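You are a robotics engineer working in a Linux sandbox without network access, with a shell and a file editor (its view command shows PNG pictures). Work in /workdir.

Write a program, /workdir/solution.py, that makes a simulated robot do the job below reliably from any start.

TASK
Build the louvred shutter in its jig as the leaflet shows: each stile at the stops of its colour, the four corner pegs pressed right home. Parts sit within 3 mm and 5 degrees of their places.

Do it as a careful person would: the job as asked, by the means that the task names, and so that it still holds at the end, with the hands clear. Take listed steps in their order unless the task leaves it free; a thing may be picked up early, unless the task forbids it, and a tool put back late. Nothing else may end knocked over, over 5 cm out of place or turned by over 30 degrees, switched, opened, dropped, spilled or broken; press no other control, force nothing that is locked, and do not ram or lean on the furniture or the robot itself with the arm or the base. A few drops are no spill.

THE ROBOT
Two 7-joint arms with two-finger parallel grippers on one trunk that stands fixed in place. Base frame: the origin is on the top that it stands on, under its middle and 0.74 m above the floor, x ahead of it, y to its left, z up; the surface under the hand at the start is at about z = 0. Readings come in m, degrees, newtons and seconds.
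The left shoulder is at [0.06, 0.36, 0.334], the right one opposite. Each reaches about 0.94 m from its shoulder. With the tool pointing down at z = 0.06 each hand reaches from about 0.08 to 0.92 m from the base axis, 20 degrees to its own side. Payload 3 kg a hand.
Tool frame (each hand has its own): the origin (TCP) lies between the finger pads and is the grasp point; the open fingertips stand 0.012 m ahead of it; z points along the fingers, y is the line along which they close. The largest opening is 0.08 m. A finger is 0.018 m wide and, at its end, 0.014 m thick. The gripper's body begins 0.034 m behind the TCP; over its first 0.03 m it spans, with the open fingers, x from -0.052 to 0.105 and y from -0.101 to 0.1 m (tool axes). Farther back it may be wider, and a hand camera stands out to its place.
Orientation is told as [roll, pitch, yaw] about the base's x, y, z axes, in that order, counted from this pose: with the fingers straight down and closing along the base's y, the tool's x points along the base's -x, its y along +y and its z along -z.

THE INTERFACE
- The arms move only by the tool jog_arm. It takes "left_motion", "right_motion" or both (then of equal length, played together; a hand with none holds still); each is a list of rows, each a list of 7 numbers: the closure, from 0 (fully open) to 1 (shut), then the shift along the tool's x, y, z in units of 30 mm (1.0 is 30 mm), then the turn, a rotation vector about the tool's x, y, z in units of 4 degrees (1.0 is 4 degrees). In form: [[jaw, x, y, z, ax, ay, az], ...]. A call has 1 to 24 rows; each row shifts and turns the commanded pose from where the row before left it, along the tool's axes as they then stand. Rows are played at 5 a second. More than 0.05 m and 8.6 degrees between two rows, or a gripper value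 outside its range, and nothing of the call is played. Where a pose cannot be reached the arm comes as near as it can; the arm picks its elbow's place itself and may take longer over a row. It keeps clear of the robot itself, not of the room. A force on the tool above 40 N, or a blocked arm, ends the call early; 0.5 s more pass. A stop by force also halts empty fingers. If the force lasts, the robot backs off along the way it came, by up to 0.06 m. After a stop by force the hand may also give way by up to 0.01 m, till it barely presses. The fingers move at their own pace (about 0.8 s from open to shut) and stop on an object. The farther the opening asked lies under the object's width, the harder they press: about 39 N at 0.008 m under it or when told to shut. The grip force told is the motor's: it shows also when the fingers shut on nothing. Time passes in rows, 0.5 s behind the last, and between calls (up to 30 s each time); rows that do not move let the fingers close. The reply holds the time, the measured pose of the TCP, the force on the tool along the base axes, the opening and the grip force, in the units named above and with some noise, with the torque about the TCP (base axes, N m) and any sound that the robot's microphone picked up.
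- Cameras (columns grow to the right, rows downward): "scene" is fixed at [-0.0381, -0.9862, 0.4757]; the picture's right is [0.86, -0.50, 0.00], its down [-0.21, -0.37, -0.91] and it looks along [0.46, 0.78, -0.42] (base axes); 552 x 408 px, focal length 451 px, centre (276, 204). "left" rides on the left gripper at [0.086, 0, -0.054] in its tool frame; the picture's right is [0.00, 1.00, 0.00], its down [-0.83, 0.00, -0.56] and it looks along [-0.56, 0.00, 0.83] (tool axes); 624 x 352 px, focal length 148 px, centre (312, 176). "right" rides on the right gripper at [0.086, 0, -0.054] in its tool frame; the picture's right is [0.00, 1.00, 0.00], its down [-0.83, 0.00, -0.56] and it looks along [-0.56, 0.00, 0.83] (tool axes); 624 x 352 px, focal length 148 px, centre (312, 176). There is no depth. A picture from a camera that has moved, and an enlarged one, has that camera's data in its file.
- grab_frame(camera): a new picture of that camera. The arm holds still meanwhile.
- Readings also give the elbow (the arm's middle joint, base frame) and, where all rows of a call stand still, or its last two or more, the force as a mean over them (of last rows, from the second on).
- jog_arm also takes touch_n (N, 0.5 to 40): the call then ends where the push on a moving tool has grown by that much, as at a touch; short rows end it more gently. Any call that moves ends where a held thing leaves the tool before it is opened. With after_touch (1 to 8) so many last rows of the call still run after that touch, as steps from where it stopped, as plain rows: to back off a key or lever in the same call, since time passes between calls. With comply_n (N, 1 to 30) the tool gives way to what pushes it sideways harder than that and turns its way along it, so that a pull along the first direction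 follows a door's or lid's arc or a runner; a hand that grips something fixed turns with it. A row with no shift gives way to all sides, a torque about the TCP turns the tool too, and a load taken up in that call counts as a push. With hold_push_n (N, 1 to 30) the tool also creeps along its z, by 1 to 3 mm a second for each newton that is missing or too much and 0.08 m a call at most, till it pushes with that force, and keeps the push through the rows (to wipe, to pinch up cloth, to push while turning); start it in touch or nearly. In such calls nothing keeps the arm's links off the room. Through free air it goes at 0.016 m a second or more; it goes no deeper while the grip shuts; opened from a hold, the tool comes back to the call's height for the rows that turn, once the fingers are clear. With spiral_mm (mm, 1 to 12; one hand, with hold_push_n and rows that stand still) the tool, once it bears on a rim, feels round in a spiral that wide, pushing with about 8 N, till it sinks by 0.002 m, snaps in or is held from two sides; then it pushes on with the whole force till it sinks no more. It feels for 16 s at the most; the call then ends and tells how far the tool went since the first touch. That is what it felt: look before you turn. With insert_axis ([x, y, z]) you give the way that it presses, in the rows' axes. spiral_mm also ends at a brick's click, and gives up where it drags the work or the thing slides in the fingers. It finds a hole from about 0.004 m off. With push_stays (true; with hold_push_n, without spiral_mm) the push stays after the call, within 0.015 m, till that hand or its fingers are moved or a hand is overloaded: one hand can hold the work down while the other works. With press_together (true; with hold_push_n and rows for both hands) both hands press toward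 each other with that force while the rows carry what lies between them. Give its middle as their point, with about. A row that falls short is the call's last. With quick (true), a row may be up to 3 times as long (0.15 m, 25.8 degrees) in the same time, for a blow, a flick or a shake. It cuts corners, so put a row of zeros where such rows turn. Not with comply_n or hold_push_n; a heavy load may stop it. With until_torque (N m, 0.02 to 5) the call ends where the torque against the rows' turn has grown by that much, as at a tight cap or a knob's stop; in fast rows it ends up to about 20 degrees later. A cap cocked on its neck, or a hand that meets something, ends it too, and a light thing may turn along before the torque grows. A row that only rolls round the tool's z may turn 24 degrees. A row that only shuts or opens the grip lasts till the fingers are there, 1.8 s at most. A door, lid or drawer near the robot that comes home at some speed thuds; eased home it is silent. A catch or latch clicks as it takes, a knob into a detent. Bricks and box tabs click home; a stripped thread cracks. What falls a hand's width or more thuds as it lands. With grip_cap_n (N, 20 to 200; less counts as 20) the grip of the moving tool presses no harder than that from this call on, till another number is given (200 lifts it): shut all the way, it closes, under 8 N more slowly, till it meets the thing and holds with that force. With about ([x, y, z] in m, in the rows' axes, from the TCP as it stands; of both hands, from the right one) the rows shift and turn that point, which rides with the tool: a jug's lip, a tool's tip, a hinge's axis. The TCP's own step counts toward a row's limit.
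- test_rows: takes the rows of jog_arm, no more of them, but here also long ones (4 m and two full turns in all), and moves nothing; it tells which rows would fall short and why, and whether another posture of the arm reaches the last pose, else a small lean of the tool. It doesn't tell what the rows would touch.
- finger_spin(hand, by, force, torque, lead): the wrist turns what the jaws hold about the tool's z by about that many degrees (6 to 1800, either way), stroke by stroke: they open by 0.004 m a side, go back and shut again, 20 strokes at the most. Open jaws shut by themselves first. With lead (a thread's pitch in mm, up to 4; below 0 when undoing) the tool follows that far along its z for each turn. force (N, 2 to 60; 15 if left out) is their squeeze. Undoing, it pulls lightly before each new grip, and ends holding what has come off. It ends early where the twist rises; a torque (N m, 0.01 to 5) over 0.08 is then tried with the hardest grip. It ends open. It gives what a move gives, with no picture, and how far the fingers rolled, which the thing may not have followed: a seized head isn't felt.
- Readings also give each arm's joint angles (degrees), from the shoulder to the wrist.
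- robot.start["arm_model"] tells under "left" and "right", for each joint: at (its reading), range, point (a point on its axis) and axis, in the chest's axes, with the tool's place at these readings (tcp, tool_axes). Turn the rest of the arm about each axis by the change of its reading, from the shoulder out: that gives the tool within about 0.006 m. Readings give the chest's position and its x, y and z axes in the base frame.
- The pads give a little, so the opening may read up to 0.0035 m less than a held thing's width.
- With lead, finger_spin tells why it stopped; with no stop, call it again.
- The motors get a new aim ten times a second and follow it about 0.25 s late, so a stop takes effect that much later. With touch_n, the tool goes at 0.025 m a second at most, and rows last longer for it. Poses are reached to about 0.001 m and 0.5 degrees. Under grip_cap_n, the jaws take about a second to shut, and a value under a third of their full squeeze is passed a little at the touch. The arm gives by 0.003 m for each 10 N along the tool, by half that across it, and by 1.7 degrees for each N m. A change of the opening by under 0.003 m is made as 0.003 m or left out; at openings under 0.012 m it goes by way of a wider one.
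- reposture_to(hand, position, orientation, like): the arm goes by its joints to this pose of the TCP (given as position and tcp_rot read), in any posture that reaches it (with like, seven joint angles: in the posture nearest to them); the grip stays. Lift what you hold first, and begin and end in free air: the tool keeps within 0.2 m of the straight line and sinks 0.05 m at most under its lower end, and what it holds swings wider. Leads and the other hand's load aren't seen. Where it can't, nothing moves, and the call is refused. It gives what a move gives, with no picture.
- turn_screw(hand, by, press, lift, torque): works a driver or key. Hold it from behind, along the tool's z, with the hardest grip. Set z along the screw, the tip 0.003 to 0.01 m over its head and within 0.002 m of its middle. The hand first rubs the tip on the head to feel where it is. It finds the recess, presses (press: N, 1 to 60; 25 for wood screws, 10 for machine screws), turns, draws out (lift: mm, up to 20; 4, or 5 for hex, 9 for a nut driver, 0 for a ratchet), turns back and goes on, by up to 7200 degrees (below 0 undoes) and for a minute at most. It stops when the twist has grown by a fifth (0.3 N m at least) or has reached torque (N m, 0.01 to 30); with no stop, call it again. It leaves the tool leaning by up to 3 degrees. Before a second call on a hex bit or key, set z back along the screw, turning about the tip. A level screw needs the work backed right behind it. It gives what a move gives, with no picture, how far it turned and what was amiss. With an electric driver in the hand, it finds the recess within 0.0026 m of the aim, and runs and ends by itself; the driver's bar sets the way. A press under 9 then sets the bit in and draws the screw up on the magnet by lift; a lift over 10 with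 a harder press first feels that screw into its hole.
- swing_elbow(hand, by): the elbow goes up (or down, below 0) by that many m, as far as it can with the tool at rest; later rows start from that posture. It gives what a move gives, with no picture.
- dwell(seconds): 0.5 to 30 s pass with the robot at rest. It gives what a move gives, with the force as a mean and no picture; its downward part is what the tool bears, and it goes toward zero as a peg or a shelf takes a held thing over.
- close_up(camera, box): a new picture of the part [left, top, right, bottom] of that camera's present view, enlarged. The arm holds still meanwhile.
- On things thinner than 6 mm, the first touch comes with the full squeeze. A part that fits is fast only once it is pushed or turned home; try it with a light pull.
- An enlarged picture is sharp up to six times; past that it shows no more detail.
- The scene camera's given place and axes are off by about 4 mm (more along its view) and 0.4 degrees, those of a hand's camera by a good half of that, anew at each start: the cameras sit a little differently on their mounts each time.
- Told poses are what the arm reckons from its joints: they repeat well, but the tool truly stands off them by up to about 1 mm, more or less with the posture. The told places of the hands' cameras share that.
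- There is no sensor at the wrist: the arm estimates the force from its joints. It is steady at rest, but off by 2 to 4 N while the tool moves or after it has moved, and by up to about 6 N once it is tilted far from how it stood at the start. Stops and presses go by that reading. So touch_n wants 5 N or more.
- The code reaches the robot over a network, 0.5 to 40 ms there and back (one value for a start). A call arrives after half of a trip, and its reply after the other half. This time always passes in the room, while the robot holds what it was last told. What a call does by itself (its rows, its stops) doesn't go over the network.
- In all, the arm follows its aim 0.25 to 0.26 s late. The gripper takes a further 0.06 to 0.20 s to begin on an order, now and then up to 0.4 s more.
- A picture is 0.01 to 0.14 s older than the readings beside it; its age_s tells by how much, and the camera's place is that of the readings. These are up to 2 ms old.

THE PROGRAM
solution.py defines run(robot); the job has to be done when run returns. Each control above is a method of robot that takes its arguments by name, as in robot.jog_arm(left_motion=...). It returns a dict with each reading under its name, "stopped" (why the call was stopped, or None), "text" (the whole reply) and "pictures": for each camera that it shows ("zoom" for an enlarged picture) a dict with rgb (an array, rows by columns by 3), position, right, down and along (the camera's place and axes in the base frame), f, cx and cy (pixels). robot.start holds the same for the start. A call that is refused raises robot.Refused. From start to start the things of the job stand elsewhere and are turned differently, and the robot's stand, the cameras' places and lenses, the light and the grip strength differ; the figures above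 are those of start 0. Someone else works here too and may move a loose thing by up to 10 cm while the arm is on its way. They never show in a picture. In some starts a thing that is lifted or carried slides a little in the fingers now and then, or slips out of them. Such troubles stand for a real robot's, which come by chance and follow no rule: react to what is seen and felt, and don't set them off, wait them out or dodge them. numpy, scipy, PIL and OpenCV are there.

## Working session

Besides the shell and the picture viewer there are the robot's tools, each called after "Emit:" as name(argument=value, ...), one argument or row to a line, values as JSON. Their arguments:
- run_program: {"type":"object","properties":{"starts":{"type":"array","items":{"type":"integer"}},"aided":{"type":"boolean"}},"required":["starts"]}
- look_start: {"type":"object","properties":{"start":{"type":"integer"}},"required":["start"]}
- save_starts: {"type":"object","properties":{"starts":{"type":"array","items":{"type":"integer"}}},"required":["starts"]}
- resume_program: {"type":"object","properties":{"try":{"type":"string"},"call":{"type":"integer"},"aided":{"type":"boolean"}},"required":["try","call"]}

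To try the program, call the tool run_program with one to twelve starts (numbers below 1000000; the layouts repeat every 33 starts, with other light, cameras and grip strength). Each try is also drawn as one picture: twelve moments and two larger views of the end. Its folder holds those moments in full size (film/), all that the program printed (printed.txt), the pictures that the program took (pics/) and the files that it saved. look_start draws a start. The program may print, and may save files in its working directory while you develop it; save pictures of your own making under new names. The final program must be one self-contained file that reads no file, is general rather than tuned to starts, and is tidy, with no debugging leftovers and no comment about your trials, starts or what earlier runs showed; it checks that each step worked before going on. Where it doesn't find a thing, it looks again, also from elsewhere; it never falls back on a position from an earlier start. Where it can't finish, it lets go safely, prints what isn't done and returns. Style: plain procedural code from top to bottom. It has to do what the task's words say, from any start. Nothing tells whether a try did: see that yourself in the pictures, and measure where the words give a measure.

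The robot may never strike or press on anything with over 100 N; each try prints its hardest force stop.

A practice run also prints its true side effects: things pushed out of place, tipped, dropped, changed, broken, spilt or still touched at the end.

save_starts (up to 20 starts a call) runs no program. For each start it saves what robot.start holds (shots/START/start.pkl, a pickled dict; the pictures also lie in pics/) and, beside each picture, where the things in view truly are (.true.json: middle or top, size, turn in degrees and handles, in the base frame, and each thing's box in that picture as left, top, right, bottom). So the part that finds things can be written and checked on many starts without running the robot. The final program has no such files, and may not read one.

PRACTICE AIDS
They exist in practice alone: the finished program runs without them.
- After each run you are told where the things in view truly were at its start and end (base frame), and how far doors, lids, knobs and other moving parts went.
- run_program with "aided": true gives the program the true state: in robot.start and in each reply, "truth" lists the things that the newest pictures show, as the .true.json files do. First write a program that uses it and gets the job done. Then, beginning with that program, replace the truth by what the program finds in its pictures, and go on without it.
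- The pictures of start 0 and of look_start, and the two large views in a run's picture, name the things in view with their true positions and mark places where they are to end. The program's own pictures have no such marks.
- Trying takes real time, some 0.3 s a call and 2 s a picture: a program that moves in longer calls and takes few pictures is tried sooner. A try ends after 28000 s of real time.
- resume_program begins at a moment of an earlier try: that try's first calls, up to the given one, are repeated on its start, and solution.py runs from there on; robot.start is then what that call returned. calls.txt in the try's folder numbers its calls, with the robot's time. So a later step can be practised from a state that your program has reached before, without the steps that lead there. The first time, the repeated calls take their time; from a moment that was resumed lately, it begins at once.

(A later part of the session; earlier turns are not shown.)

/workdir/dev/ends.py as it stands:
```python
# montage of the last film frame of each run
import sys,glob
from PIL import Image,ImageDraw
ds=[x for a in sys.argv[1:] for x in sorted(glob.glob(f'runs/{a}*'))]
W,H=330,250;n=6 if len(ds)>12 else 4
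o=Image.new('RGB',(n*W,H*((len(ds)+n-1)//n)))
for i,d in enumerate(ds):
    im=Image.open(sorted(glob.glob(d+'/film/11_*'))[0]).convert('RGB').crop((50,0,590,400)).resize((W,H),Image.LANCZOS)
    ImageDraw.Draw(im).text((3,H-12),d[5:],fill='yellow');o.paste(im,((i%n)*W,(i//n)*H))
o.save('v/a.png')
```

Emit:
run_program(
  starts=[85,94,95,96,97,98,99,100,101,102,103,108],
)

```text
start 85: the program ran to its end; ended at 1677 s after 815 calls; force stops 3, the hardest at 50 N; side effects: none; picture: runs/043_start85/film.png
truly, at the start (base frame, m): front shutter stile middle [0.378, 0.339, 0.018], turned 1.0 degrees; cover strip middle [0.303, 0.425, 0.005], turned 1.0 degrees; shutter rail middle [0.433, -0.309, 0.023], turned -1.0 degrees; back shutter stile middle [0.282, 0.25, 0.018], turned -2.0 degrees; cover strip middle [0.441, 0.543, 0.005], turned 22.0 degrees; shutter rail middle [0.694, -0.347, 0.023], turned 160.0 degrees; louvre slat middle [0.29, -0.213, 0.023], turned -90.0 degrees; louvre slat middle [0.29, -0.247, 0.023], turned -90.0 degrees; louvre slat middle [0.29, -0.281, 0.023], turned -90.0 degrees; louvre slat middle [0.29, -0.315, 0.023], turned -90.0 degrees; louvre slat middle [0.29, -0.349, 0.023], turned -90.0 degrees; louvre slat middle [0.29, -0.383, 0.023], turned -90.0 degrees; louvre slat middle [0.29, -0.417, 0.023], turned -90.0 degrees; corner peg middle [0.267, -0.485, 0.034], turned -90.0 degrees; corner peg middle [0.309, -0.485, 0.034], turned -90.0 degrees; corner peg middle [0.351, -0.485, 0.034], turned -90.0 degrees
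truly, at the end (base frame, m): 
Not done: a cover strip couldn't be brought into its seat. Still to go in: cover strip, peg, peg, peg, peg

start 94: the program ran to its end; ended at 1071 s after 647 calls; force stops 0; side effects: none; picture: runs/043_start94/film.png
truly, at the start (base frame, m): front shutter stile middle [0.399, 0.34, 0.018], turned -2.0 degrees; cover strip middle [0.319, 0.409, 0.005], turned -3.0 degrees; shutter rail middle [0.443, -0.315, 0.023], turned 174.0 degrees; back shutter stile middle [0.327, 0.268, 0.018], turned 4.0 degrees; cover strip middle [0.372, 0.553, 0.005], turned 29.0 degrees; shutter rail middle [0.66, -0.317, 0.023], turned -22.0 degrees; louvre slat middle [0.29, -0.213, 0.023], turned -90.0 degrees; louvre slat middle [0.29, -0.247, 0.023], turned -90.0 degrees; louvre slat middle [0.29, -0.281, 0.023], turned -90.0 degrees; louvre slat middle [0.29, -0.315, 0.023], turned -90.0 degrees; louvre slat middle [0.29, -0.349, 0.023], turned -90.0 degrees; louvre slat middle [0.29, -0.383, 0.023], turned -90.0 degrees; louvre slat middle [0.29, -0.417, 0.023], turned -90.0 degrees; corner peg middle [0.267, -0.485, 0.034], turned -90.0 degrees; corner peg middle [0.309, -0.485, 0.034], turned -90.0 degrees; corner peg middle [0.351, -0.485, 0.034], turned -90.0 degrees
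truly, at the end (base frame, m): front shutter stile middle [0.238, 0.03, 0.03], turned -90.0 degrees; cover strip middle [0.432, 0.03, 0.052], turned -90.0 degrees; shutter rail middle [0.335, 0.18, 0.035], turned -90.0 degrees; back shutter stile middle [0.432, 0.03, 0.03], turned -90.0 degrees; cover strip middle [0.238, 0.03, 0.052], turned -90.0 degrees; shutter rail middle [0.335, -0.12, 0.035], turned -90.0 degrees; louvre slat middle [0.335, 0.132, 0.032], turned -90.0 degrees; louvre slat middle [0.335, 0.1, 0.032], turned -90.0 degrees; louvre slat middle [0.335, 0.068, 0.032], turned -90.0 degrees; louvre slat middle [0.335, 0.036, 0.032], turned -90.0 degrees; louvre slat middle [0.336, 0.004, 0.032], turned -90.0 degrees; louvre slat middle [0.335, -0.028, 0.032], turned -90.0 degrees; louvre slat middle [0.336, -0.06, 0.032], turned -90.0 degrees; corner peg middle [0.238, -0.119, 0.045], turned 1.0 degrees; corner peg middle [0.432, -0.12, 0.045], turned -26.0 degrees
The shutter is built.

start 95: the program ran to its end; ended at 1104 s after 657 calls; force stops 1, the hardest at 40 N; side effects: none; picture: runs/043_start95/film.png
truly, at the start (base frame, m): front shutter stile middle [0.347, 0.328, 0.018], turned 0.0 degrees; cover strip middle [0.405, 0.574, 0.005], turned -177.0 degrees; shutter rail middle [0.439, -0.338, 0.023], turned -3.0 degrees; back shutter stile middle [0.298, 0.251, 0.018], turned -176.0 degrees; cover strip middle [0.292, 0.455, 0.005], turned -21.0 degrees; shutter rail middle [0.551, -0.352, 0.023], turned -173.0 degrees; louvre slat middle [0.29, -0.213, 0.023], turned -90.0 degrees; louvre slat middle [0.29, -0.247, 0.023], turned -90.0 degrees; louvre slat middle [0.29, -0.281, 0.023], turned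 -90.0 degrees; louvre slat middle [0.29, -0.315, 0.023], turned -90.0 degrees; louvre slat middle [0.29, -0.349, 0.023], turned -90.0 degrees; louvre slat middle [0.29, -0.383, 0.023], turned -90.0 degrees; louvre slat middle [0.29, -0.417, 0.023], turned -90.0 degrees; corner peg middle [0.267, -0.485, 0.034], turned -90.0 degrees; corner peg middle [0.309, -0.485, 0.034], turned -90.0 degrees; corner peg middle [0.351, -0.485, 0.034], turned -90.0 degrees
truly, at the end (base frame, m): front shutter stile middle [0.238, 0.03, 0.03], turned -90.0 degrees; cover strip middle [0.239, 0.03, 0.052], turned 90.0 degrees; shutter rail middle [0.335, 0.18, 0.035], turned 90.0 degrees; back shutter stile middle [0.432, 0.03, 0.03], turned -90.0 degrees; cover strip middle [0.432, 0.03, 0.052], turned -90.0 degrees; shutter rail middle [0.335, -0.12, 0.035], turned 90.0 degrees; louvre slat middle [0.334, 0.132, 0.032], turned -90.0 degrees; louvre slat middle [0.336, 0.1, 0.032], turned -90.0 degrees; louvre slat middle [0.334, 0.068, 0.032], turned -90.0 degrees; louvre slat middle [0.335, 0.036, 0.032], turned -90.0 degrees; louvre slat middle [0.336, 0.004, 0.032], turned -90.0 degrees; louvre slat middle [0.335, -0.028, 0.032], turned -90.0 degrees; louvre slat middle [0.335, -0.06, 0.032], turned -90.0 degrees; corner peg middle [0.238, -0.12, 0.045], turned 1.0 degrees; corner peg middle [0.432, 0.18, 0.045], turned -1.0 degrees; corner peg middle [0.433, -0.119, 0.045], turned -29.0 degrees
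The shutter is built.

start 96: the program ran to its end; ended at 1016 s after 607 calls; force stops 0; side effects: none; picture: runs/043_start96/film.png
truly, at the start (base frame, m): front shutter stile middle [0.323, 0.347, 0.018], turned -1.0 degrees; cover strip middle [0.333, 0.413, 0.005], turned 3.0 degrees; shutter rail middle [0.44, -0.296, 0.023], turned 14.0 degrees; back shutter stile middle [0.363, 0.271, 0.018], turned 6.0 degrees; cover strip middle [0.319, 0.533, 0.005], turned 159.0 degrees; shutter rail middle [0.545, -0.344, 0.023], turned -169.0 degrees; louvre slat middle [0.29, -0.213, 0.023], turned -90.0 degrees; louvre slat middle [0.29, -0.247, 0.023], turned -90.0 degrees; louvre slat middle [0.29, -0.281, 0.023], turned -90.0 degrees; louvre slat middle [0.29, -0.315, 0.023], turned -90.0 degrees; louvre slat middle [0.29, -0.349, 0.023], turned -90.0 degrees; louvre slat middle [0.29, -0.383, 0.023], turned -90.0 degrees; louvre slat middle [0.29, -0.417, 0.023], turned -90.0 degrees; corner peg middle [0.267, -0.485, 0.034], turned -90.0 degrees; corner peg middle [0.309, -0.485, 0.034], turned -90.0 degrees; corner peg middle [0.351, -0.485, 0.034], turned -90.0 degrees
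truly, at the end (base frame, m): front shutter stile middle [0.238, 0.03, 0.03], turned -90.0 degrees; cover strip middle [0.432, 0.03, 0.052], turned -90.0 degrees; shutter rail middle [0.335, 0.18, 0.035], turned 90.0 degrees; back shutter stile middle [0.432, 0.03, 0.03], turned -90.0 degrees; cover strip middle [0.238, 0.03, 0.052], turned 90.0 degrees; shutter rail middle [0.335, -0.12, 0.035], turned 90.0 degrees; louvre slat middle [0.335, 0.132, 0.032], turned -90.0 degrees; louvre slat middle [0.334, 0.1, 0.032], turned -90.0 degrees; louvre slat middle [0.335, 0.068, 0.032], turned -90.0 degrees; louvre slat middle [0.334, 0.036, 0.032], turned -90.0 degrees; louvre slat middle [0.335, 0.004, 0.032], turned -90.0 degrees; louvre slat middle [0.336, -0.028, 0.032], turned -90.0 degrees; louvre slat middle [0.335, -0.06, 0.032], turned -90.0 degrees; corner peg middle [0.239, -0.12, 0.045], turned 1.0 degrees; corner peg middle [0.238, 0.18, 0.045], turned 1.0 degrees; corner peg middle [0.432, 0.18, 0.045], turned 0.0 degrees
The shutter is built.

start 97: the program ran to its end; ended at 1005 s after 594 calls; force stops 0; side effects: none; picture: runs/043_start97/film.png
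truly, at the start (base frame, m): front shutter stile middle [0.408, 0.339, 0.018], turned 0.0 degrees; cover strip middle [0.371, 0.413, 0.005], turned -1.0 degrees; shutter rail middle [0.421, -0.319, 0.023], turned 4.0 degrees; back shutter stile middle [0.403, 0.275, 0.018], turned 3.0 degrees; cover strip middle [0.381, 0.515, 0.005], turned 7.0 degrees; shutter rail middle [0.646, -0.442, 0.023], turned 24.0 degrees; louvre slat middle [0.29, -0.213, 0.023], turned -90.0 degrees; louvre slat middle [0.29, -0.247, 0.023], turned -90.0 degrees; louvre slat middle [0.29, -0.281, 0.023], turned -90.0 degrees; louvre slat middle [0.29, -0.315, 0.023], turned -90.0 degrees; louvre slat middle [0.29, -0.349, 0.023], turned -90.0 degrees; louvre slat middle [0.29, -0.383, 0.023], turned -90.0 degrees; louvre slat middle [0.29, -0.417, 0.023], turned -90.0 degrees; corner peg middle [0.267, -0.485, 0.034], turned -90.0 degrees; corner peg middle [0.309, -0.485, 0.034], turned -90.0 degrees; corner peg middle [0.351, -0.485, 0.034], turned -90.0 degrees
truly, at the end (base frame, m): front shutter stile middle [0.238, 0.03, 0.03], turned -90.0 degrees; cover strip middle [0.432, 0.03, 0.052], turned -90.0 degrees; shutter rail middle [0.335, 0.18, 0.035], turned 90.0 degrees; back shutter stile middle [0.432, 0.03, 0.03], turned -90.0 degrees; cover strip middle [0.238, 0.03, 0.052], turned -90.0 degrees; shutter rail middle [0.335, -0.12, 0.035], turned 90.0 degrees; louvre slat middle [0.335, 0.132, 0.032], turned -90.0 degrees; louvre slat middle [0.335, 0.1, 0.032], turned -90.0 degrees; louvre slat middle [0.334, 0.068, 0.032], turned -90.0 degrees; louvre slat middle [0.336, 0.036, 0.032], turned -90.0 degrees; louvre slat middle [0.335, 0.004, 0.032], turned -90.0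 degrees; louvre slat middle [0.336, -0.028, 0.032], turned -90.0 degrees; louvre slat middle [0.334, -0.06, 0.032], turned -90.0 degrees; corner peg middle [0.237, -0.12, 0.044], turned 0.0 degrees; corner peg middle [0.237, 0.18, 0.045], turned 1.0 degrees; corner peg middle [0.432, 0.18, 0.045], turned 0.0 degrees
The shutter is built.

start 98: the program ran to its end; ended at 1079 s after 656 calls; force stops 0; side effects: none; picture: runs/043_start98/film.png
truly, at the start (base frame, m): front shutter stile middle [0.387, 0.341, 0.018], turned -4.0 degrees; cover strip middle [0.357, 0.41, 0.005], turned 0.0 degrees; shutter rail middle [0.643, -0.318, 0.023], turned 25.0 degrees; back shutter stile middle [0.319, 0.25, 0.018], turned -1.0 degrees; cover strip middle [0.537, 0.525, 0.005], turned 159.0 degrees; shutter rail middle [0.476, -0.27, 0.023], turned 164.0 degrees; louvre slat middle [0.29, -0.213, 0.023], turned -90.0 degrees; louvre slat middle [0.29, -0.247, 0.023], turned -90.0 degrees; louvre slat middle [0.29, -0.281, 0.023], turned -90.0 degrees; louvre slat middle [0.29, -0.315, 0.023], turned -90.0 degrees; louvre slat middle [0.29, -0.349, 0.023], turned -90.0 degrees; louvre slat middle [0.29, -0.383, 0.023], turned -90.0 degrees; louvre slat middle [0.29, -0.417, 0.023], turned -90.0 degrees; corner peg middle [0.267, -0.485, 0.034], turned -90.0 degrees; corner peg middle [0.309, -0.485, 0.034], turned -90.0 degrees; corner peg middle [0.351, -0.485, 0.034], turned -90.0 degrees
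truly, at the end (base frame, m): front shutter stile middle [0.238, 0.03, 0.03], turned -90.0 degrees; cover strip middle [0.432, 0.03, 0.052], turned -90.0 degrees; shutter rail middle [0.335, -0.12, 0.035], turned -90.0 degrees; back shutter stile middle [0.432, 0.03, 0.03], turned -90.0 degrees; cover strip middle [0.238, 0.03, 0.052], turned 90.0 degrees; shutter rail middle [0.335, 0.18, 0.035], turned -90.0 degrees; louvre slat middle [0.335, 0.132, 0.032], turned -90.0 degrees; louvre slat middle [0.335, 0.1, 0.032], turned -90.0 degrees; louvre slat middle [0.336, 0.068, 0.032], turned -90.0 degrees; louvre slat middle [0.334, 0.036, 0.032], turned -90.0 degrees; louvre slat middle [0.336, 0.004, 0.032], turned -90.0 degrees; louvre slat middle [0.334, -0.028, 0.032], turned -90.0 degrees; louvre slat middle [0.335, -0.06, 0.032], turned -90.0 degrees; corner peg middle [0.238, -0.12, 0.045], turned 0.0 degrees; corner peg middle [0.432, -0.119, 0.045], turned -30.0 degrees
The shutter is built.

start 99: the program ran to its end; ended at 1129 s after 637 calls; force stops 0; side effects: none; picture: runs/043_start99/film.png
truly, at the start (base frame, m): front shutter stile middle [0.34, 0.339, 0.018], turned 2.0 degrees; cover strip middle [0.372, 0.414, 0.005], turned -3.0 degrees; shutter rail middle [0.575, -0.397, 0.023], turned 51.0 degrees; back shutter stile middle [0.318, 0.262, 0.018], turned 0.0 degrees; cover strip middle [0.403, 0.502, 0.005], turned 5.0 degrees; shutter rail middle [0.251, -0.56, 0.023], turned 94.0 degrees; louvre slat middle [0.29, -0.213, 0.023], turned -90.0 degrees; louvre slat middle [0.29, -0.247, 0.023], turned -90.0 degrees; louvre slat middle [0.29, -0.281, 0.023], turned -90.0 degrees; louvre slat middle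 [0.29, -0.315, 0.023], turned -90.0 degrees; louvre slat middle [0.29, -0.349, 0.023], turned -90.0 degrees; louvre slat middle [0.29, -0.383, 0.023], turned -90.0 degrees; louvre slat middle [0.29, -0.417, 0.023], turned -90.0 degrees; corner peg middle [0.267, -0.485, 0.034], turned -90.0 degrees; corner peg middle [0.309, -0.485, 0.034], turned -90.0 degrees; corner peg middle [0.351, -0.485, 0.034], turned -90.0 degrees
truly, at the end (base frame, m): front shutter stile middle [0.238, 0.03, 0.03], turned -90.0 degrees; cover strip middle [0.432, 0.03, 0.052], turned -90.0 degrees; shutter rail middle [0.335, 0.18, 0.035], turned -90.0 degrees; back shutter stile middle [0.432, 0.03, 0.03], turned -90.0 degrees; cover strip middle [0.238, 0.031, 0.052], turned -90.0 degrees; shutter rail middle [0.335, -0.12, 0.035], turned 90.0 degrees; louvre slat middle [0.334, 0.132, 0.032], turned -90.0 degrees; louvre slat middle [0.336, 0.1, 0.032], turned -90.0 degrees; louvre slat middle [0.335, 0.068, 0.032], turned -90.0 degrees; louvre slat middle [0.334, 0.036, 0.032], turned -90.0 degrees; louvre slat middle [0.334, 0.004, 0.032], turned -90.0 degrees; louvre slat middle [0.335, -0.028, 0.032], turned -90.0 degrees; louvre slat middle [0.336, -0.06, 0.032], turned -90.0 degrees; corner peg middle [0.238, -0.12, 0.045], turned 3.0 degrees; corner peg middle [0.432, 0.18, 0.045], turned 0.0 degrees; corner peg middle [0.432, -0.119, 0.045], turned -31.0 degrees
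The shutter is built.

start 100: the program ran to its end; ended at 1014 s after 589 calls; force stops 1, the hardest at 41 N; side effects: none; picture: runs/043_start100/film.png
truly, at the start (base frame, m): front shutter stile middle [0.351, 0.343, 0.018], turned -3.0 degrees; cover strip middle [0.38, 0.405, 0.005], turned 0.0 degrees; shutter rail middle [0.432, -0.294, 0.023], turned 0.0 degrees; back shutter stile middle [0.456, 0.266, 0.018], turned -3.0 degrees; cover strip middle [0.451, 0.532, 0.005], turned -17.0 degrees; shutter rail middle [0.6, -0.383, 0.023], turned -103.0 degrees; louvre slat middle [0.29, -0.213, 0.023], turned -90.0 degrees; louvre slat middle [0.29, -0.247, 0.023], turned -90.0 degrees; louvre slat middle [0.29, -0.281, 0.023], turned -90.0 degrees; louvre slat middle [0.29, -0.315, 0.023], turned -90.0 degrees; louvre slat middle [0.29, -0.349, 0.023], turned -90.0 degrees; louvre slat middle [0.29, -0.383, 0.023], turned -90.0 degrees; louvre slat middle [0.29, -0.417, 0.023], turned -90.0 degrees; corner peg middle [0.267, -0.485, 0.034], turned -90.0 degrees; corner peg middle [0.309, -0.485, 0.034], turned -90.0 degrees; corner peg middle [0.351, -0.485, 0.034], turned -90.0 degrees
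truly, at the end (base frame, m): front shutter stile middle [0.238, 0.03, 0.03], turned -90.0 degrees; cover strip middle [0.432, 0.03, 0.052], turned -90.0 degrees; shutter rail middle [0.335, 0.18, 0.035], turned 90.0 degrees; back shutter stile middle [0.432, 0.03, 0.03], turned -90.0 degrees; cover strip middle [0.238, 0.03, 0.052], turned -90.0 degrees; shutter rail middle [0.335, -0.12, 0.035], turned -90.0 degrees; louvre slat middle [0.336, 0.132, 0.032], turned -90.0 degrees; louvre slat middle [0.336, 0.1, 0.032], turned -90.0 degrees; louvre slat middle [0.336, 0.068, 0.032], turned -90.0 degrees; louvre slat middle [0.336, 0.036, 0.032], turned -90.0 degrees; louvre slat middle [0.335, 0.004, 0.032], turned -90.0 degrees; louvre slat middle [0.336, -0.028, 0.032], turned -90.0 degrees; louvre slat middle [0.336, -0.06, 0.032], turned -90.0 degrees; corner peg middle [0.238, -0.119, 0.045], turned 1.0 degrees; corner peg middle [0.237, 0.18, 0.045], turned -1.0 degrees; corner peg middle [0.432, 0.18, 0.045], turned -3.0 degrees
The shutter is built.

start 101: the program ran to its end; ended at 1108 s after 664 calls; force stops 0; side effects: none; picture: runs/043_start101/film.png
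truly, at the start (base frame, m): front shutter stile middle [0.387, 0.352, 0.018], turned -3.0 degrees; cover strip middle [0.368, 0.427, 0.005], turned 1.0 degrees; shutter rail middle [0.449, -0.308, 0.023], turned -7.0 degrees; back shutter stile middle [0.333, 0.281, 0.018], turned 3.0 degrees; cover strip middle [0.482, 0.565, 0.005], turned -171.0 degrees; shutter rail middle [0.571, -0.347, 0.023], turned -18.0 degrees; louvre slat middle [0.29, -0.213, 0.023], turned -90.0 degrees; louvre slat middle [0.29, -0.247, 0.023], turned -90.0 degrees; louvre slat middle [0.29, -0.281, 0.023], turned -90.0 degrees; louvre slat middle [0.29, -0.315, 0.023], turned -90.0 degrees; louvre slat middle [0.29, -0.349, 0.023], turned -90.0 degrees; louvre slat middle [0.29, -0.383, 0.023], turned -90.0 degrees; louvre slat middle [0.29, -0.417, 0.023], turned -90.0 degrees; corner peg middle [0.267, -0.485, 0.034], turned -90.0 degrees; corner peg middle [0.309, -0.485, 0.034], turned -90.0 degrees; corner peg middle [0.351, -0.485, 0.034], turned -90.0 degrees
truly, at the end (base frame, m): front shutter stile middle [0.238, 0.03, 0.03], turned -90.0 degrees; cover strip middle [0.432, 0.03, 0.052], turned -90.0 degrees; shutter rail middle [0.335, 0.18, 0.035], turned 90.0 degrees; back shutter stile middle [0.432, 0.03, 0.03], turned -90.0 degrees; cover strip middle [0.238, 0.03, 0.052], turned 90.0 degrees; shutter rail middle [0.335, -0.12, 0.035], turned -90.0 degrees; louvre slat middle [0.335, 0.132, 0.032], turned -90.0 degrees; louvre slat middle [0.334, 0.1, 0.032], turned -90.0 degrees; louvre slat middle [0.335, 0.068, 0.032], turned -90.0 degrees; louvre slat middle [0.335, 0.036, 0.032], turned -90.0 degrees; louvre slat middle [0.336, 0.004, 0.032], turned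 -90.0 degrees; louvre slat middle [0.335, -0.028, 0.032], turned -90.0 degrees; louvre slat middle [0.335, -0.06, 0.032], turned -90.0 degrees; corner peg middle [0.238, -0.12, 0.045], turned 1.0 degrees; corner peg middle [0.238, 0.18, 0.045], turned -1.0 degrees; corner peg middle [0.432, 0.18, 0.045], turned -1.0 degrees
The shutter is built.

start 102: the program ran to its end; ended at 1011 s after 605 calls; force stops 1, the hardest at 46 N; side effects: none; picture: runs/043_start102/film.png
truly, at the start (base frame, m): front shutter stile middle [0.386, 0.335, 0.018], turned 1.0 degrees; cover strip middle [0.303, 0.393, 0.005], turned 0.0 degrees; shutter rail middle [0.422, -0.335, 0.023], turned 175.0 degrees; back shutter stile middle [0.314, 0.25, 0.018], turned 0.0 degrees; cover strip middle [0.498, 0.49, 0.005], turned 177.0 degrees; shutter rail middle [0.567, -0.333, 0.023], turned 40.0 degrees; louvre slat middle [0.29, -0.213, 0.023], turned -90.0 degrees; louvre slat middle [0.29, -0.247, 0.023], turned -90.0 degrees; louvre slat middle [0.29, -0.281, 0.023], turned -90.0 degrees; louvre slat middle [0.29, -0.315, 0.023], turned -90.0 degrees; louvre slat middle [0.29, -0.349, 0.023], turned -90.0 degrees; louvre slat middle [0.29, -0.383, 0.023], turned -90.0 degrees; louvre slat middle [0.29, -0.417, 0.023], turned -90.0 degrees; corner peg middle [0.267, -0.485, 0.034], turned -90.0 degrees; corner peg middle [0.309, -0.485, 0.034], turned -90.0 degrees; corner peg middle [0.351, -0.485, 0.034], turned -90.0 degrees
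truly, at the end (base frame, m): front shutter stile middle [0.238, 0.03, 0.03], turned -90.0 degrees; cover strip middle [0.432, 0.03, 0.052], turned -90.0 degrees; shutter rail middle [0.335, 0.18, 0.035], turned -90.0 degrees; back shutter stile middle [0.432, 0.03, 0.03], turned -90.0 degrees; cover strip middle [0.238, 0.03, 0.052], turned 90.0 degrees; shutter rail middle [0.335, -0.12, 0.035], turned 90.0 degrees; louvre slat middle [0.335, 0.132, 0.032], turned -90.0 degrees; louvre slat middle [0.335, 0.1, 0.032], turned -90.0 degrees; louvre slat middle [0.335, 0.068, 0.032], turned -90.0 degrees; louvre slat middle [0.336, 0.036, 0.032], turned -90.0 degrees; louvre slat middle [0.334, 0.004, 0.032], turned -90.0 degrees; louvre slat middle [0.334, -0.028, 0.032], turned -90.0 degrees; louvre slat middle [0.334, -0.06, 0.032], turned -90.0 degrees; corner peg middle [0.238, -0.119, 0.045], turned 1.0 degrees; corner peg middle [0.433, -0.12, 0.045], turned -29.0 degrees
The shutter is built.

start 103: the program ran to its end; ended at 1205 s after 683 calls; force stops 0; side effects: none; picture: runs/043_start103/film.png
truly, at the start (base frame, m): front shutter stile middle [0.314, 0.344, 0.018], turned 2.0 degrees; cover strip middle [0.339, 0.406, 0.005], turned 1.0 degrees; shutter rail middle [0.448, -0.335, 0.023], turned -2.0 degrees; back shutter stile middle [0.276, 0.262, 0.018], turned -2.0 degrees; cover strip middle [0.414, 0.49, 0.005], turned -173.0 degrees; shutter rail middle [0.351, -0.571, 0.023], turned 112.0 degrees; louvre slat middle [0.29, -0.213, 0.023], turned -90.0 degrees; louvre slat middle [0.29, -0.247, 0.023], turned -90.0 degrees; louvre slat middle [0.29, -0.281, 0.023], turned -90.0 degrees; louvre slat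 middle [0.29, -0.315, 0.023], turned -90.0 degrees; louvre slat middle [0.29, -0.349, 0.023], turned -90.0 degrees; louvre slat middle [0.29, -0.383, 0.023], turned -90.0 degrees; louvre slat middle [0.29, -0.417, 0.023], turned -90.0 degrees; corner peg middle [0.267, -0.485, 0.034], turned -90.0 degrees; corner peg middle [0.309, -0.485, 0.034], turned -90.0 degrees; corner peg middle [0.351, -0.485, 0.034], turned -90.0 degrees
truly, at the end (base frame, m): front shutter stile middle [0.238, 0.03, 0.03], turned -90.0 degrees; cover strip middle [0.432, 0.03, 0.052], turned -90.0 degrees; shutter rail middle [0.335, 0.18, 0.035], turned 90.0 degrees; back shutter stile middle [0.432, 0.03, 0.03], turned -90.0 degrees; cover strip middle [0.238, 0.03, 0.052], turned 90.0 degrees; shutter rail middle [0.335, -0.12, 0.035], turned 90.0 degrees; louvre slat middle [0.335, 0.132, 0.032], turned -90.0 degrees; louvre slat middle [0.335, 0.1, 0.032], turned -90.0 degrees; louvre slat middle [0.334, 0.068, 0.032], turned -90.0 degrees; louvre slat middle [0.336, 0.036, 0.032], turned -90.0 degrees; louvre slat middle [0.335, 0.004, 0.032], turned -90.0 degrees; louvre slat middle [0.335, -0.028, 0.032], turned -90.0 degrees; louvre slat middle [0.335, -0.06, 0.032], turned -90.0 degrees; corner peg middle [0.238, -0.119, 0.045], turned 1.0 degrees; corner peg middle [0.432, 0.18, 0.045], turned 0.0 degrees; corner peg middle [0.432, -0.12, 0.045], turned -29.0 degrees
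The shutter is built.

start 108: the program ran to its end; ended at 1371 s after 761 calls; force stops 0; side effects: none; picture: runs/043_start108/film.png
truly, at the start (base frame, m): front shutter stile middle [0.395, 0.354, 0.018], turned -2.0 degrees; cover strip middle [0.37, 0.415, 0.005], turned 0.0 degrees; shutter rail middle [0.42, -0.301, 0.023], turned -4.0 degrees; back shutter stile middle [0.332, 0.275, 0.018], turned -4.0 degrees; cover strip middle [0.346, 0.508, 0.005], turned 9.0 degrees; shutter rail middle [0.612, -0.286, 0.023], turned -24.0 degrees; louvre slat middle [0.29, -0.213, 0.023], turned -90.0 degrees; louvre slat middle [0.29, -0.247, 0.023], turned -90.0 degrees; louvre slat middle [0.29, -0.281, 0.023], turned -90.0 degrees; louvre slat middle [0.29, -0.315, 0.023], turned -90.0 degrees; louvre slat middle [0.29, -0.349, 0.023], turned -90.0 degrees; louvre slat middle [0.29, -0.383, 0.023], turned -90.0 degrees; louvre slat middle [0.29, -0.417, 0.023], turned -90.0 degrees; corner peg middle [0.267, -0.485, 0.034], turned -90.0 degrees; corner peg middle [0.309, -0.485, 0.034], turned -90.0 degrees; corner peg middle [0.351, -0.485, 0.034], turned -90.0 degrees
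truly, at the end (base frame, m): front shutter stile middle [0.238, 0.03, 0.03], turned -90.0 degrees; cover strip middle [0.432, 0.03, 0.052], turned -90.0 degrees; shutter rail middle [0.335, 0.18, 0.035], turned 90.0 degrees; back shutter stile middle [0.432, 0.03, 0.03], turned -90.0 degrees; cover strip middle [0.238, 0.03, 0.052], turned -90.0 degrees; shutter rail middle [0.335, -0.12, 0.035], turned -90.0 degrees; louvre slat middle [0.334, 0.132, 0.032], turned -90.0 degrees; louvre slat middle [0.335, 0.1, 0.032], turned -90.0 degrees; louvre slat middle [0.335, 0.068, 0.032], turned -90.0 degrees; louvre slat middle [0.335, 0.036, 0.032], turned -90.0 degrees; louvre slat middle [0.334, 0.004, 0.032], turned -90.0 degrees; louvre slat middle [0.335, -0.028, 0.032], turned -90.0 degrees; louvre slat middle [0.335, -0.06, 0.032], turned -90.0 degrees; corner peg middle [0.238, -0.12, 0.045], turned 114.0 degrees; corner peg middle [0.432, 0.18, 0.045], turned 0.0 degrees; corner peg middle [0.432, -0.119, 0.044], turned -30.0 degrees
The shutter is built.
```

```bash
cd /workdir; python3 dev/ends.py 043; python3 dev/sum2.py 043; for d in runs/043*; do echo $d snaps $(grep -c snap $d/out.txt) $(grep "leaflet \[" $d/out.txt | grep "fit#" | sed 's/.*leaflet//;s/ d (.*)//'); done
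```

```text
== runs/043_start100
  [11]@410 p c@428 OK
  [12]@439 p c@457 c@463 OK
  [14]@502 p 40N@530 OK
== runs/043_start101
  [2]@181 pickX@185 p c@218 OK
  [3]@230 p c@258 OK
  [11]@457 p DROP@468 placeX@468 f115(381 302 1 0 -0 147|0.81) f116(382 302 0 0 -0 147|0.90) p c@503 OK
  [15]@605 p c@622 OK
== runs/043_start102
  [11]@416 p c@438 OK
  [12]@449 p c@469 OK
  [15]@545 p 40N@575 OK
  [16]@576 p c@593 OK
== runs/043_start103
  [1]@135 p DROP@146 placeX@146 f36(336 184 27 12 -8 -57|0.95) f37(336 184 27 12 -8 -57|0.95) p c@190 OK
  [11]@456 DROP@465 pickX@465 f97(339 406 0 -0 0 1|0.79) f98(339 406 -0 -0 0 1|0.84) p OK
  [12]@505 DROP@515 pickX@515 f103(415 491 0 -0 0 8|0.74) f104(415 491 0 -0 0 8|0.88) p c@549 OK
== runs/043_start108
  [0]@89 p c@120 OK
  [2]@158 p c@187 c@193 OK
  [8]@337 p DROP@348 placeX@348 f69(340 -220 24 -90 0 -180|0.99) f70(341 -221 24 -90 0 -180|0.91) p TF@390:the arm fell short  TF@390:the arm fell short  p placeX@398 c@404 f81(284 -281 9 -0 -0 -0|0.81) f82(284 -280 8 0 0 -0|0.75) p OK
  [11]@499 DROP@510 pickX@510 f105(370 416 1 0 0 0|0.79) f106(370 416 0 -0 0 0|0.81) pickX@533 f108(440 393 0 0 -0 -180|0.79) f109(440 393 0 -0 -0 -180|0.91) p OK
  [14]@626 p c@643 OK
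  [15]@657 p c@675 OK
  [16]@687 p DROP@697 placeX@697 f131(275 -150 17 -179 -75 -66|0.86) f132(300 -204 2 3 -74 -69|0.70) p p OK
== runs/043_start85
  [2]@169 p c@189 c@197 c@203 c@209 40N@210 40N@213 c@225 c@231 c@237 c@243 OK
  [3]@268 p c@297 OK
  [11]@490 p 40N@503 TF@503:stopped in row 20 (left hand): the force on t placeX@503 f98(375 244 1 2 0 178|1.00) f99(375 244 0 0 0 178|0.95) choose_gripX@519 p OK
  [12]@543 choose_gripX@543 f103(246 254 0 -2 -0 1|0.97) f104(246 255 -0 1 -0 1|0.86) TF@572:the arm fell short  TF@572:the arm fell short  pickX@572 f105(246 254 0 -1 -0 1|0.99) f106(246 255 -1 1 -0 1|0.86) pickX@593 f108(246 254 0 4 0 -179|0.99) f109(246 255 -0 -1 0 -179|0.86) choose_gripX@610 TF@614:the arm fell short  TF@614:the arm fell short  choose_gripX@614 TF@620:the arm fell short  TF@620:the arm fell short  choose_gripX@620 TF@622:the arm fell short  TF@622:the arm fell short  slideX@622 TF@624:the arm fell short  TF@624:the arm fell short  pickX@624 f110(246 255 0 0 -0 1|0.99) f111(2 FAILED
== runs/043_start94
  [2]@177 p c@206 OK
  [3]@218 p c@246 c@252 c@258 c@264 OK
  [4]@284 p c@305 OK
  [12]@494 p c@511 OK
  [15]@586 p c@604 OK
== runs/043_start95
  [0]@117 DROP@129 pickX@129 f49(298 251 -1 0 0 -176|0.84) f50(298 251 -2 -0 -0 -176|0.92) p OK
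  [3]@250 40N@259 p OK
  [11]@471 p c@488 OK
  [12]@499 p c@519 OK
  [16]@626 p c@643 OK
== runs/043_start96
  [1]@136 p c@163 OK
  [11]@425 p c@448 OK
  [15]@549 p c@566 OK
== runs/043_start97
  [14]@500 p c@519 OK
== runs/043_start98
  [1]@134 p c@162 c@168 c@174 OK
  [5]@297 p c@317 OK
  [7]@366 p c@387 OK
  [11]@470 p c@488 c@494 OK
  [16]@627 p c@643 OK
== runs/043_start99
  [0]@99 p c@125 OK
  [1]@131 DROP@141 pickX@141 f34(340 339 0 -0 -0 2|0.96) f35(340 339 -0 0 -0 2|0.90) p OK
  [12]@470 DROP@480 pickX@480 f98(402 502 -0 -0 0 5|0.78) f99(402 502 -0 -0 0 5|0.91) p OK
runs/043_start100 snaps 4 [9] [504.7 -10.6 0.1 0.0 -0.0 -1.4] sup 0.96 [9, 11] [501.6 -2.8 1.3 -0.0 -0.0 -2.5] sup 0.73
runs/043_start101 snaps 4 [9] [527.2 19.5 0.7 0.0 -0.0 -0.8] sup 1.00 [9, 11] [526.4 20.7 1.6 -0.0 -0.0 -0.9] sup 1.00
runs/043_start102 snaps 4 [9] [560.1 53.9 0.1 -0.0 -0.0 -0.1] sup 0.85 [9, 11] [558.3 51.9 2.4 -0.0 -0.1 -0.3] sup 1.00
runs/043_start103 snaps 4 [9] [527.5 -16.3 0.1 -0.0 0.0 -4.5] sup 0.85 [9, 11] [526.2 -12.1 2.4 -0.1 -0.1 -4.9] sup 1.00
runs/043_start108 snaps 4 [9] [564.4 98.6 0.9 0.0 -0.0 -0.7] sup 1.00 [9, 11] [564.2 98.6 1.8 0.0 -0.0 -0.9] sup 1.00
runs/043_start85 snaps 0 [9] [470.1 7.2 0.0 -0.0 0.0 -1.2] sup 0.95 [9, 11] [470.0 7.1 -0.1 0.0 0.0 -1.1] sup 0.93
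runs/043_start94 snaps 4 [9] [565.9 35.2 -0.0 -0.0 0.0 1.5] sup 0.86 [9, 11] [565.1 33.3 1.2 -0.0 -0.0 1.4] sup 0.75
runs/043_start95 snaps 4 [9] [541.8 -0.2 -0.0 -0.0 0.0 -4.6] sup 0.86 [9, 11] [540.4 4.6 2.0 -0.0 -0.0 -5.3] sup 0.79
runs/043_start96 snaps 4 [9] [560.9 48.4 0.6 -0.0 -0.0 0.1] sup 1.00 [9, 11] [560.4 48.7 1.4 -0.0 -0.0 -0.0] sup 1.00
runs/043_start97 snaps 4 [9] [506.0 1.3 0.7 -0.0 -0.0 -7.5] sup 1.00 [9, 11] [505.9 1.8 1.1 -0.0 -0.0 -7.5] sup 1.00
runs/043_start98 snaps 4 [9] [559.3 53.2 -0.0 -0.0 -0.0 -0.2] sup 0.85 [9, 11] [557.6 50.8 1.7 -0.0 -0.0 -0.4] sup 0.76
runs/043_start99 snaps 4 [9] [539.1 17.7 -0.0 -0.0 0.0 -0.5] sup 0.98 [9, 11] [536.1 23.0 2.0 -0.0 -0.0 -1.2] sup 0.87
```

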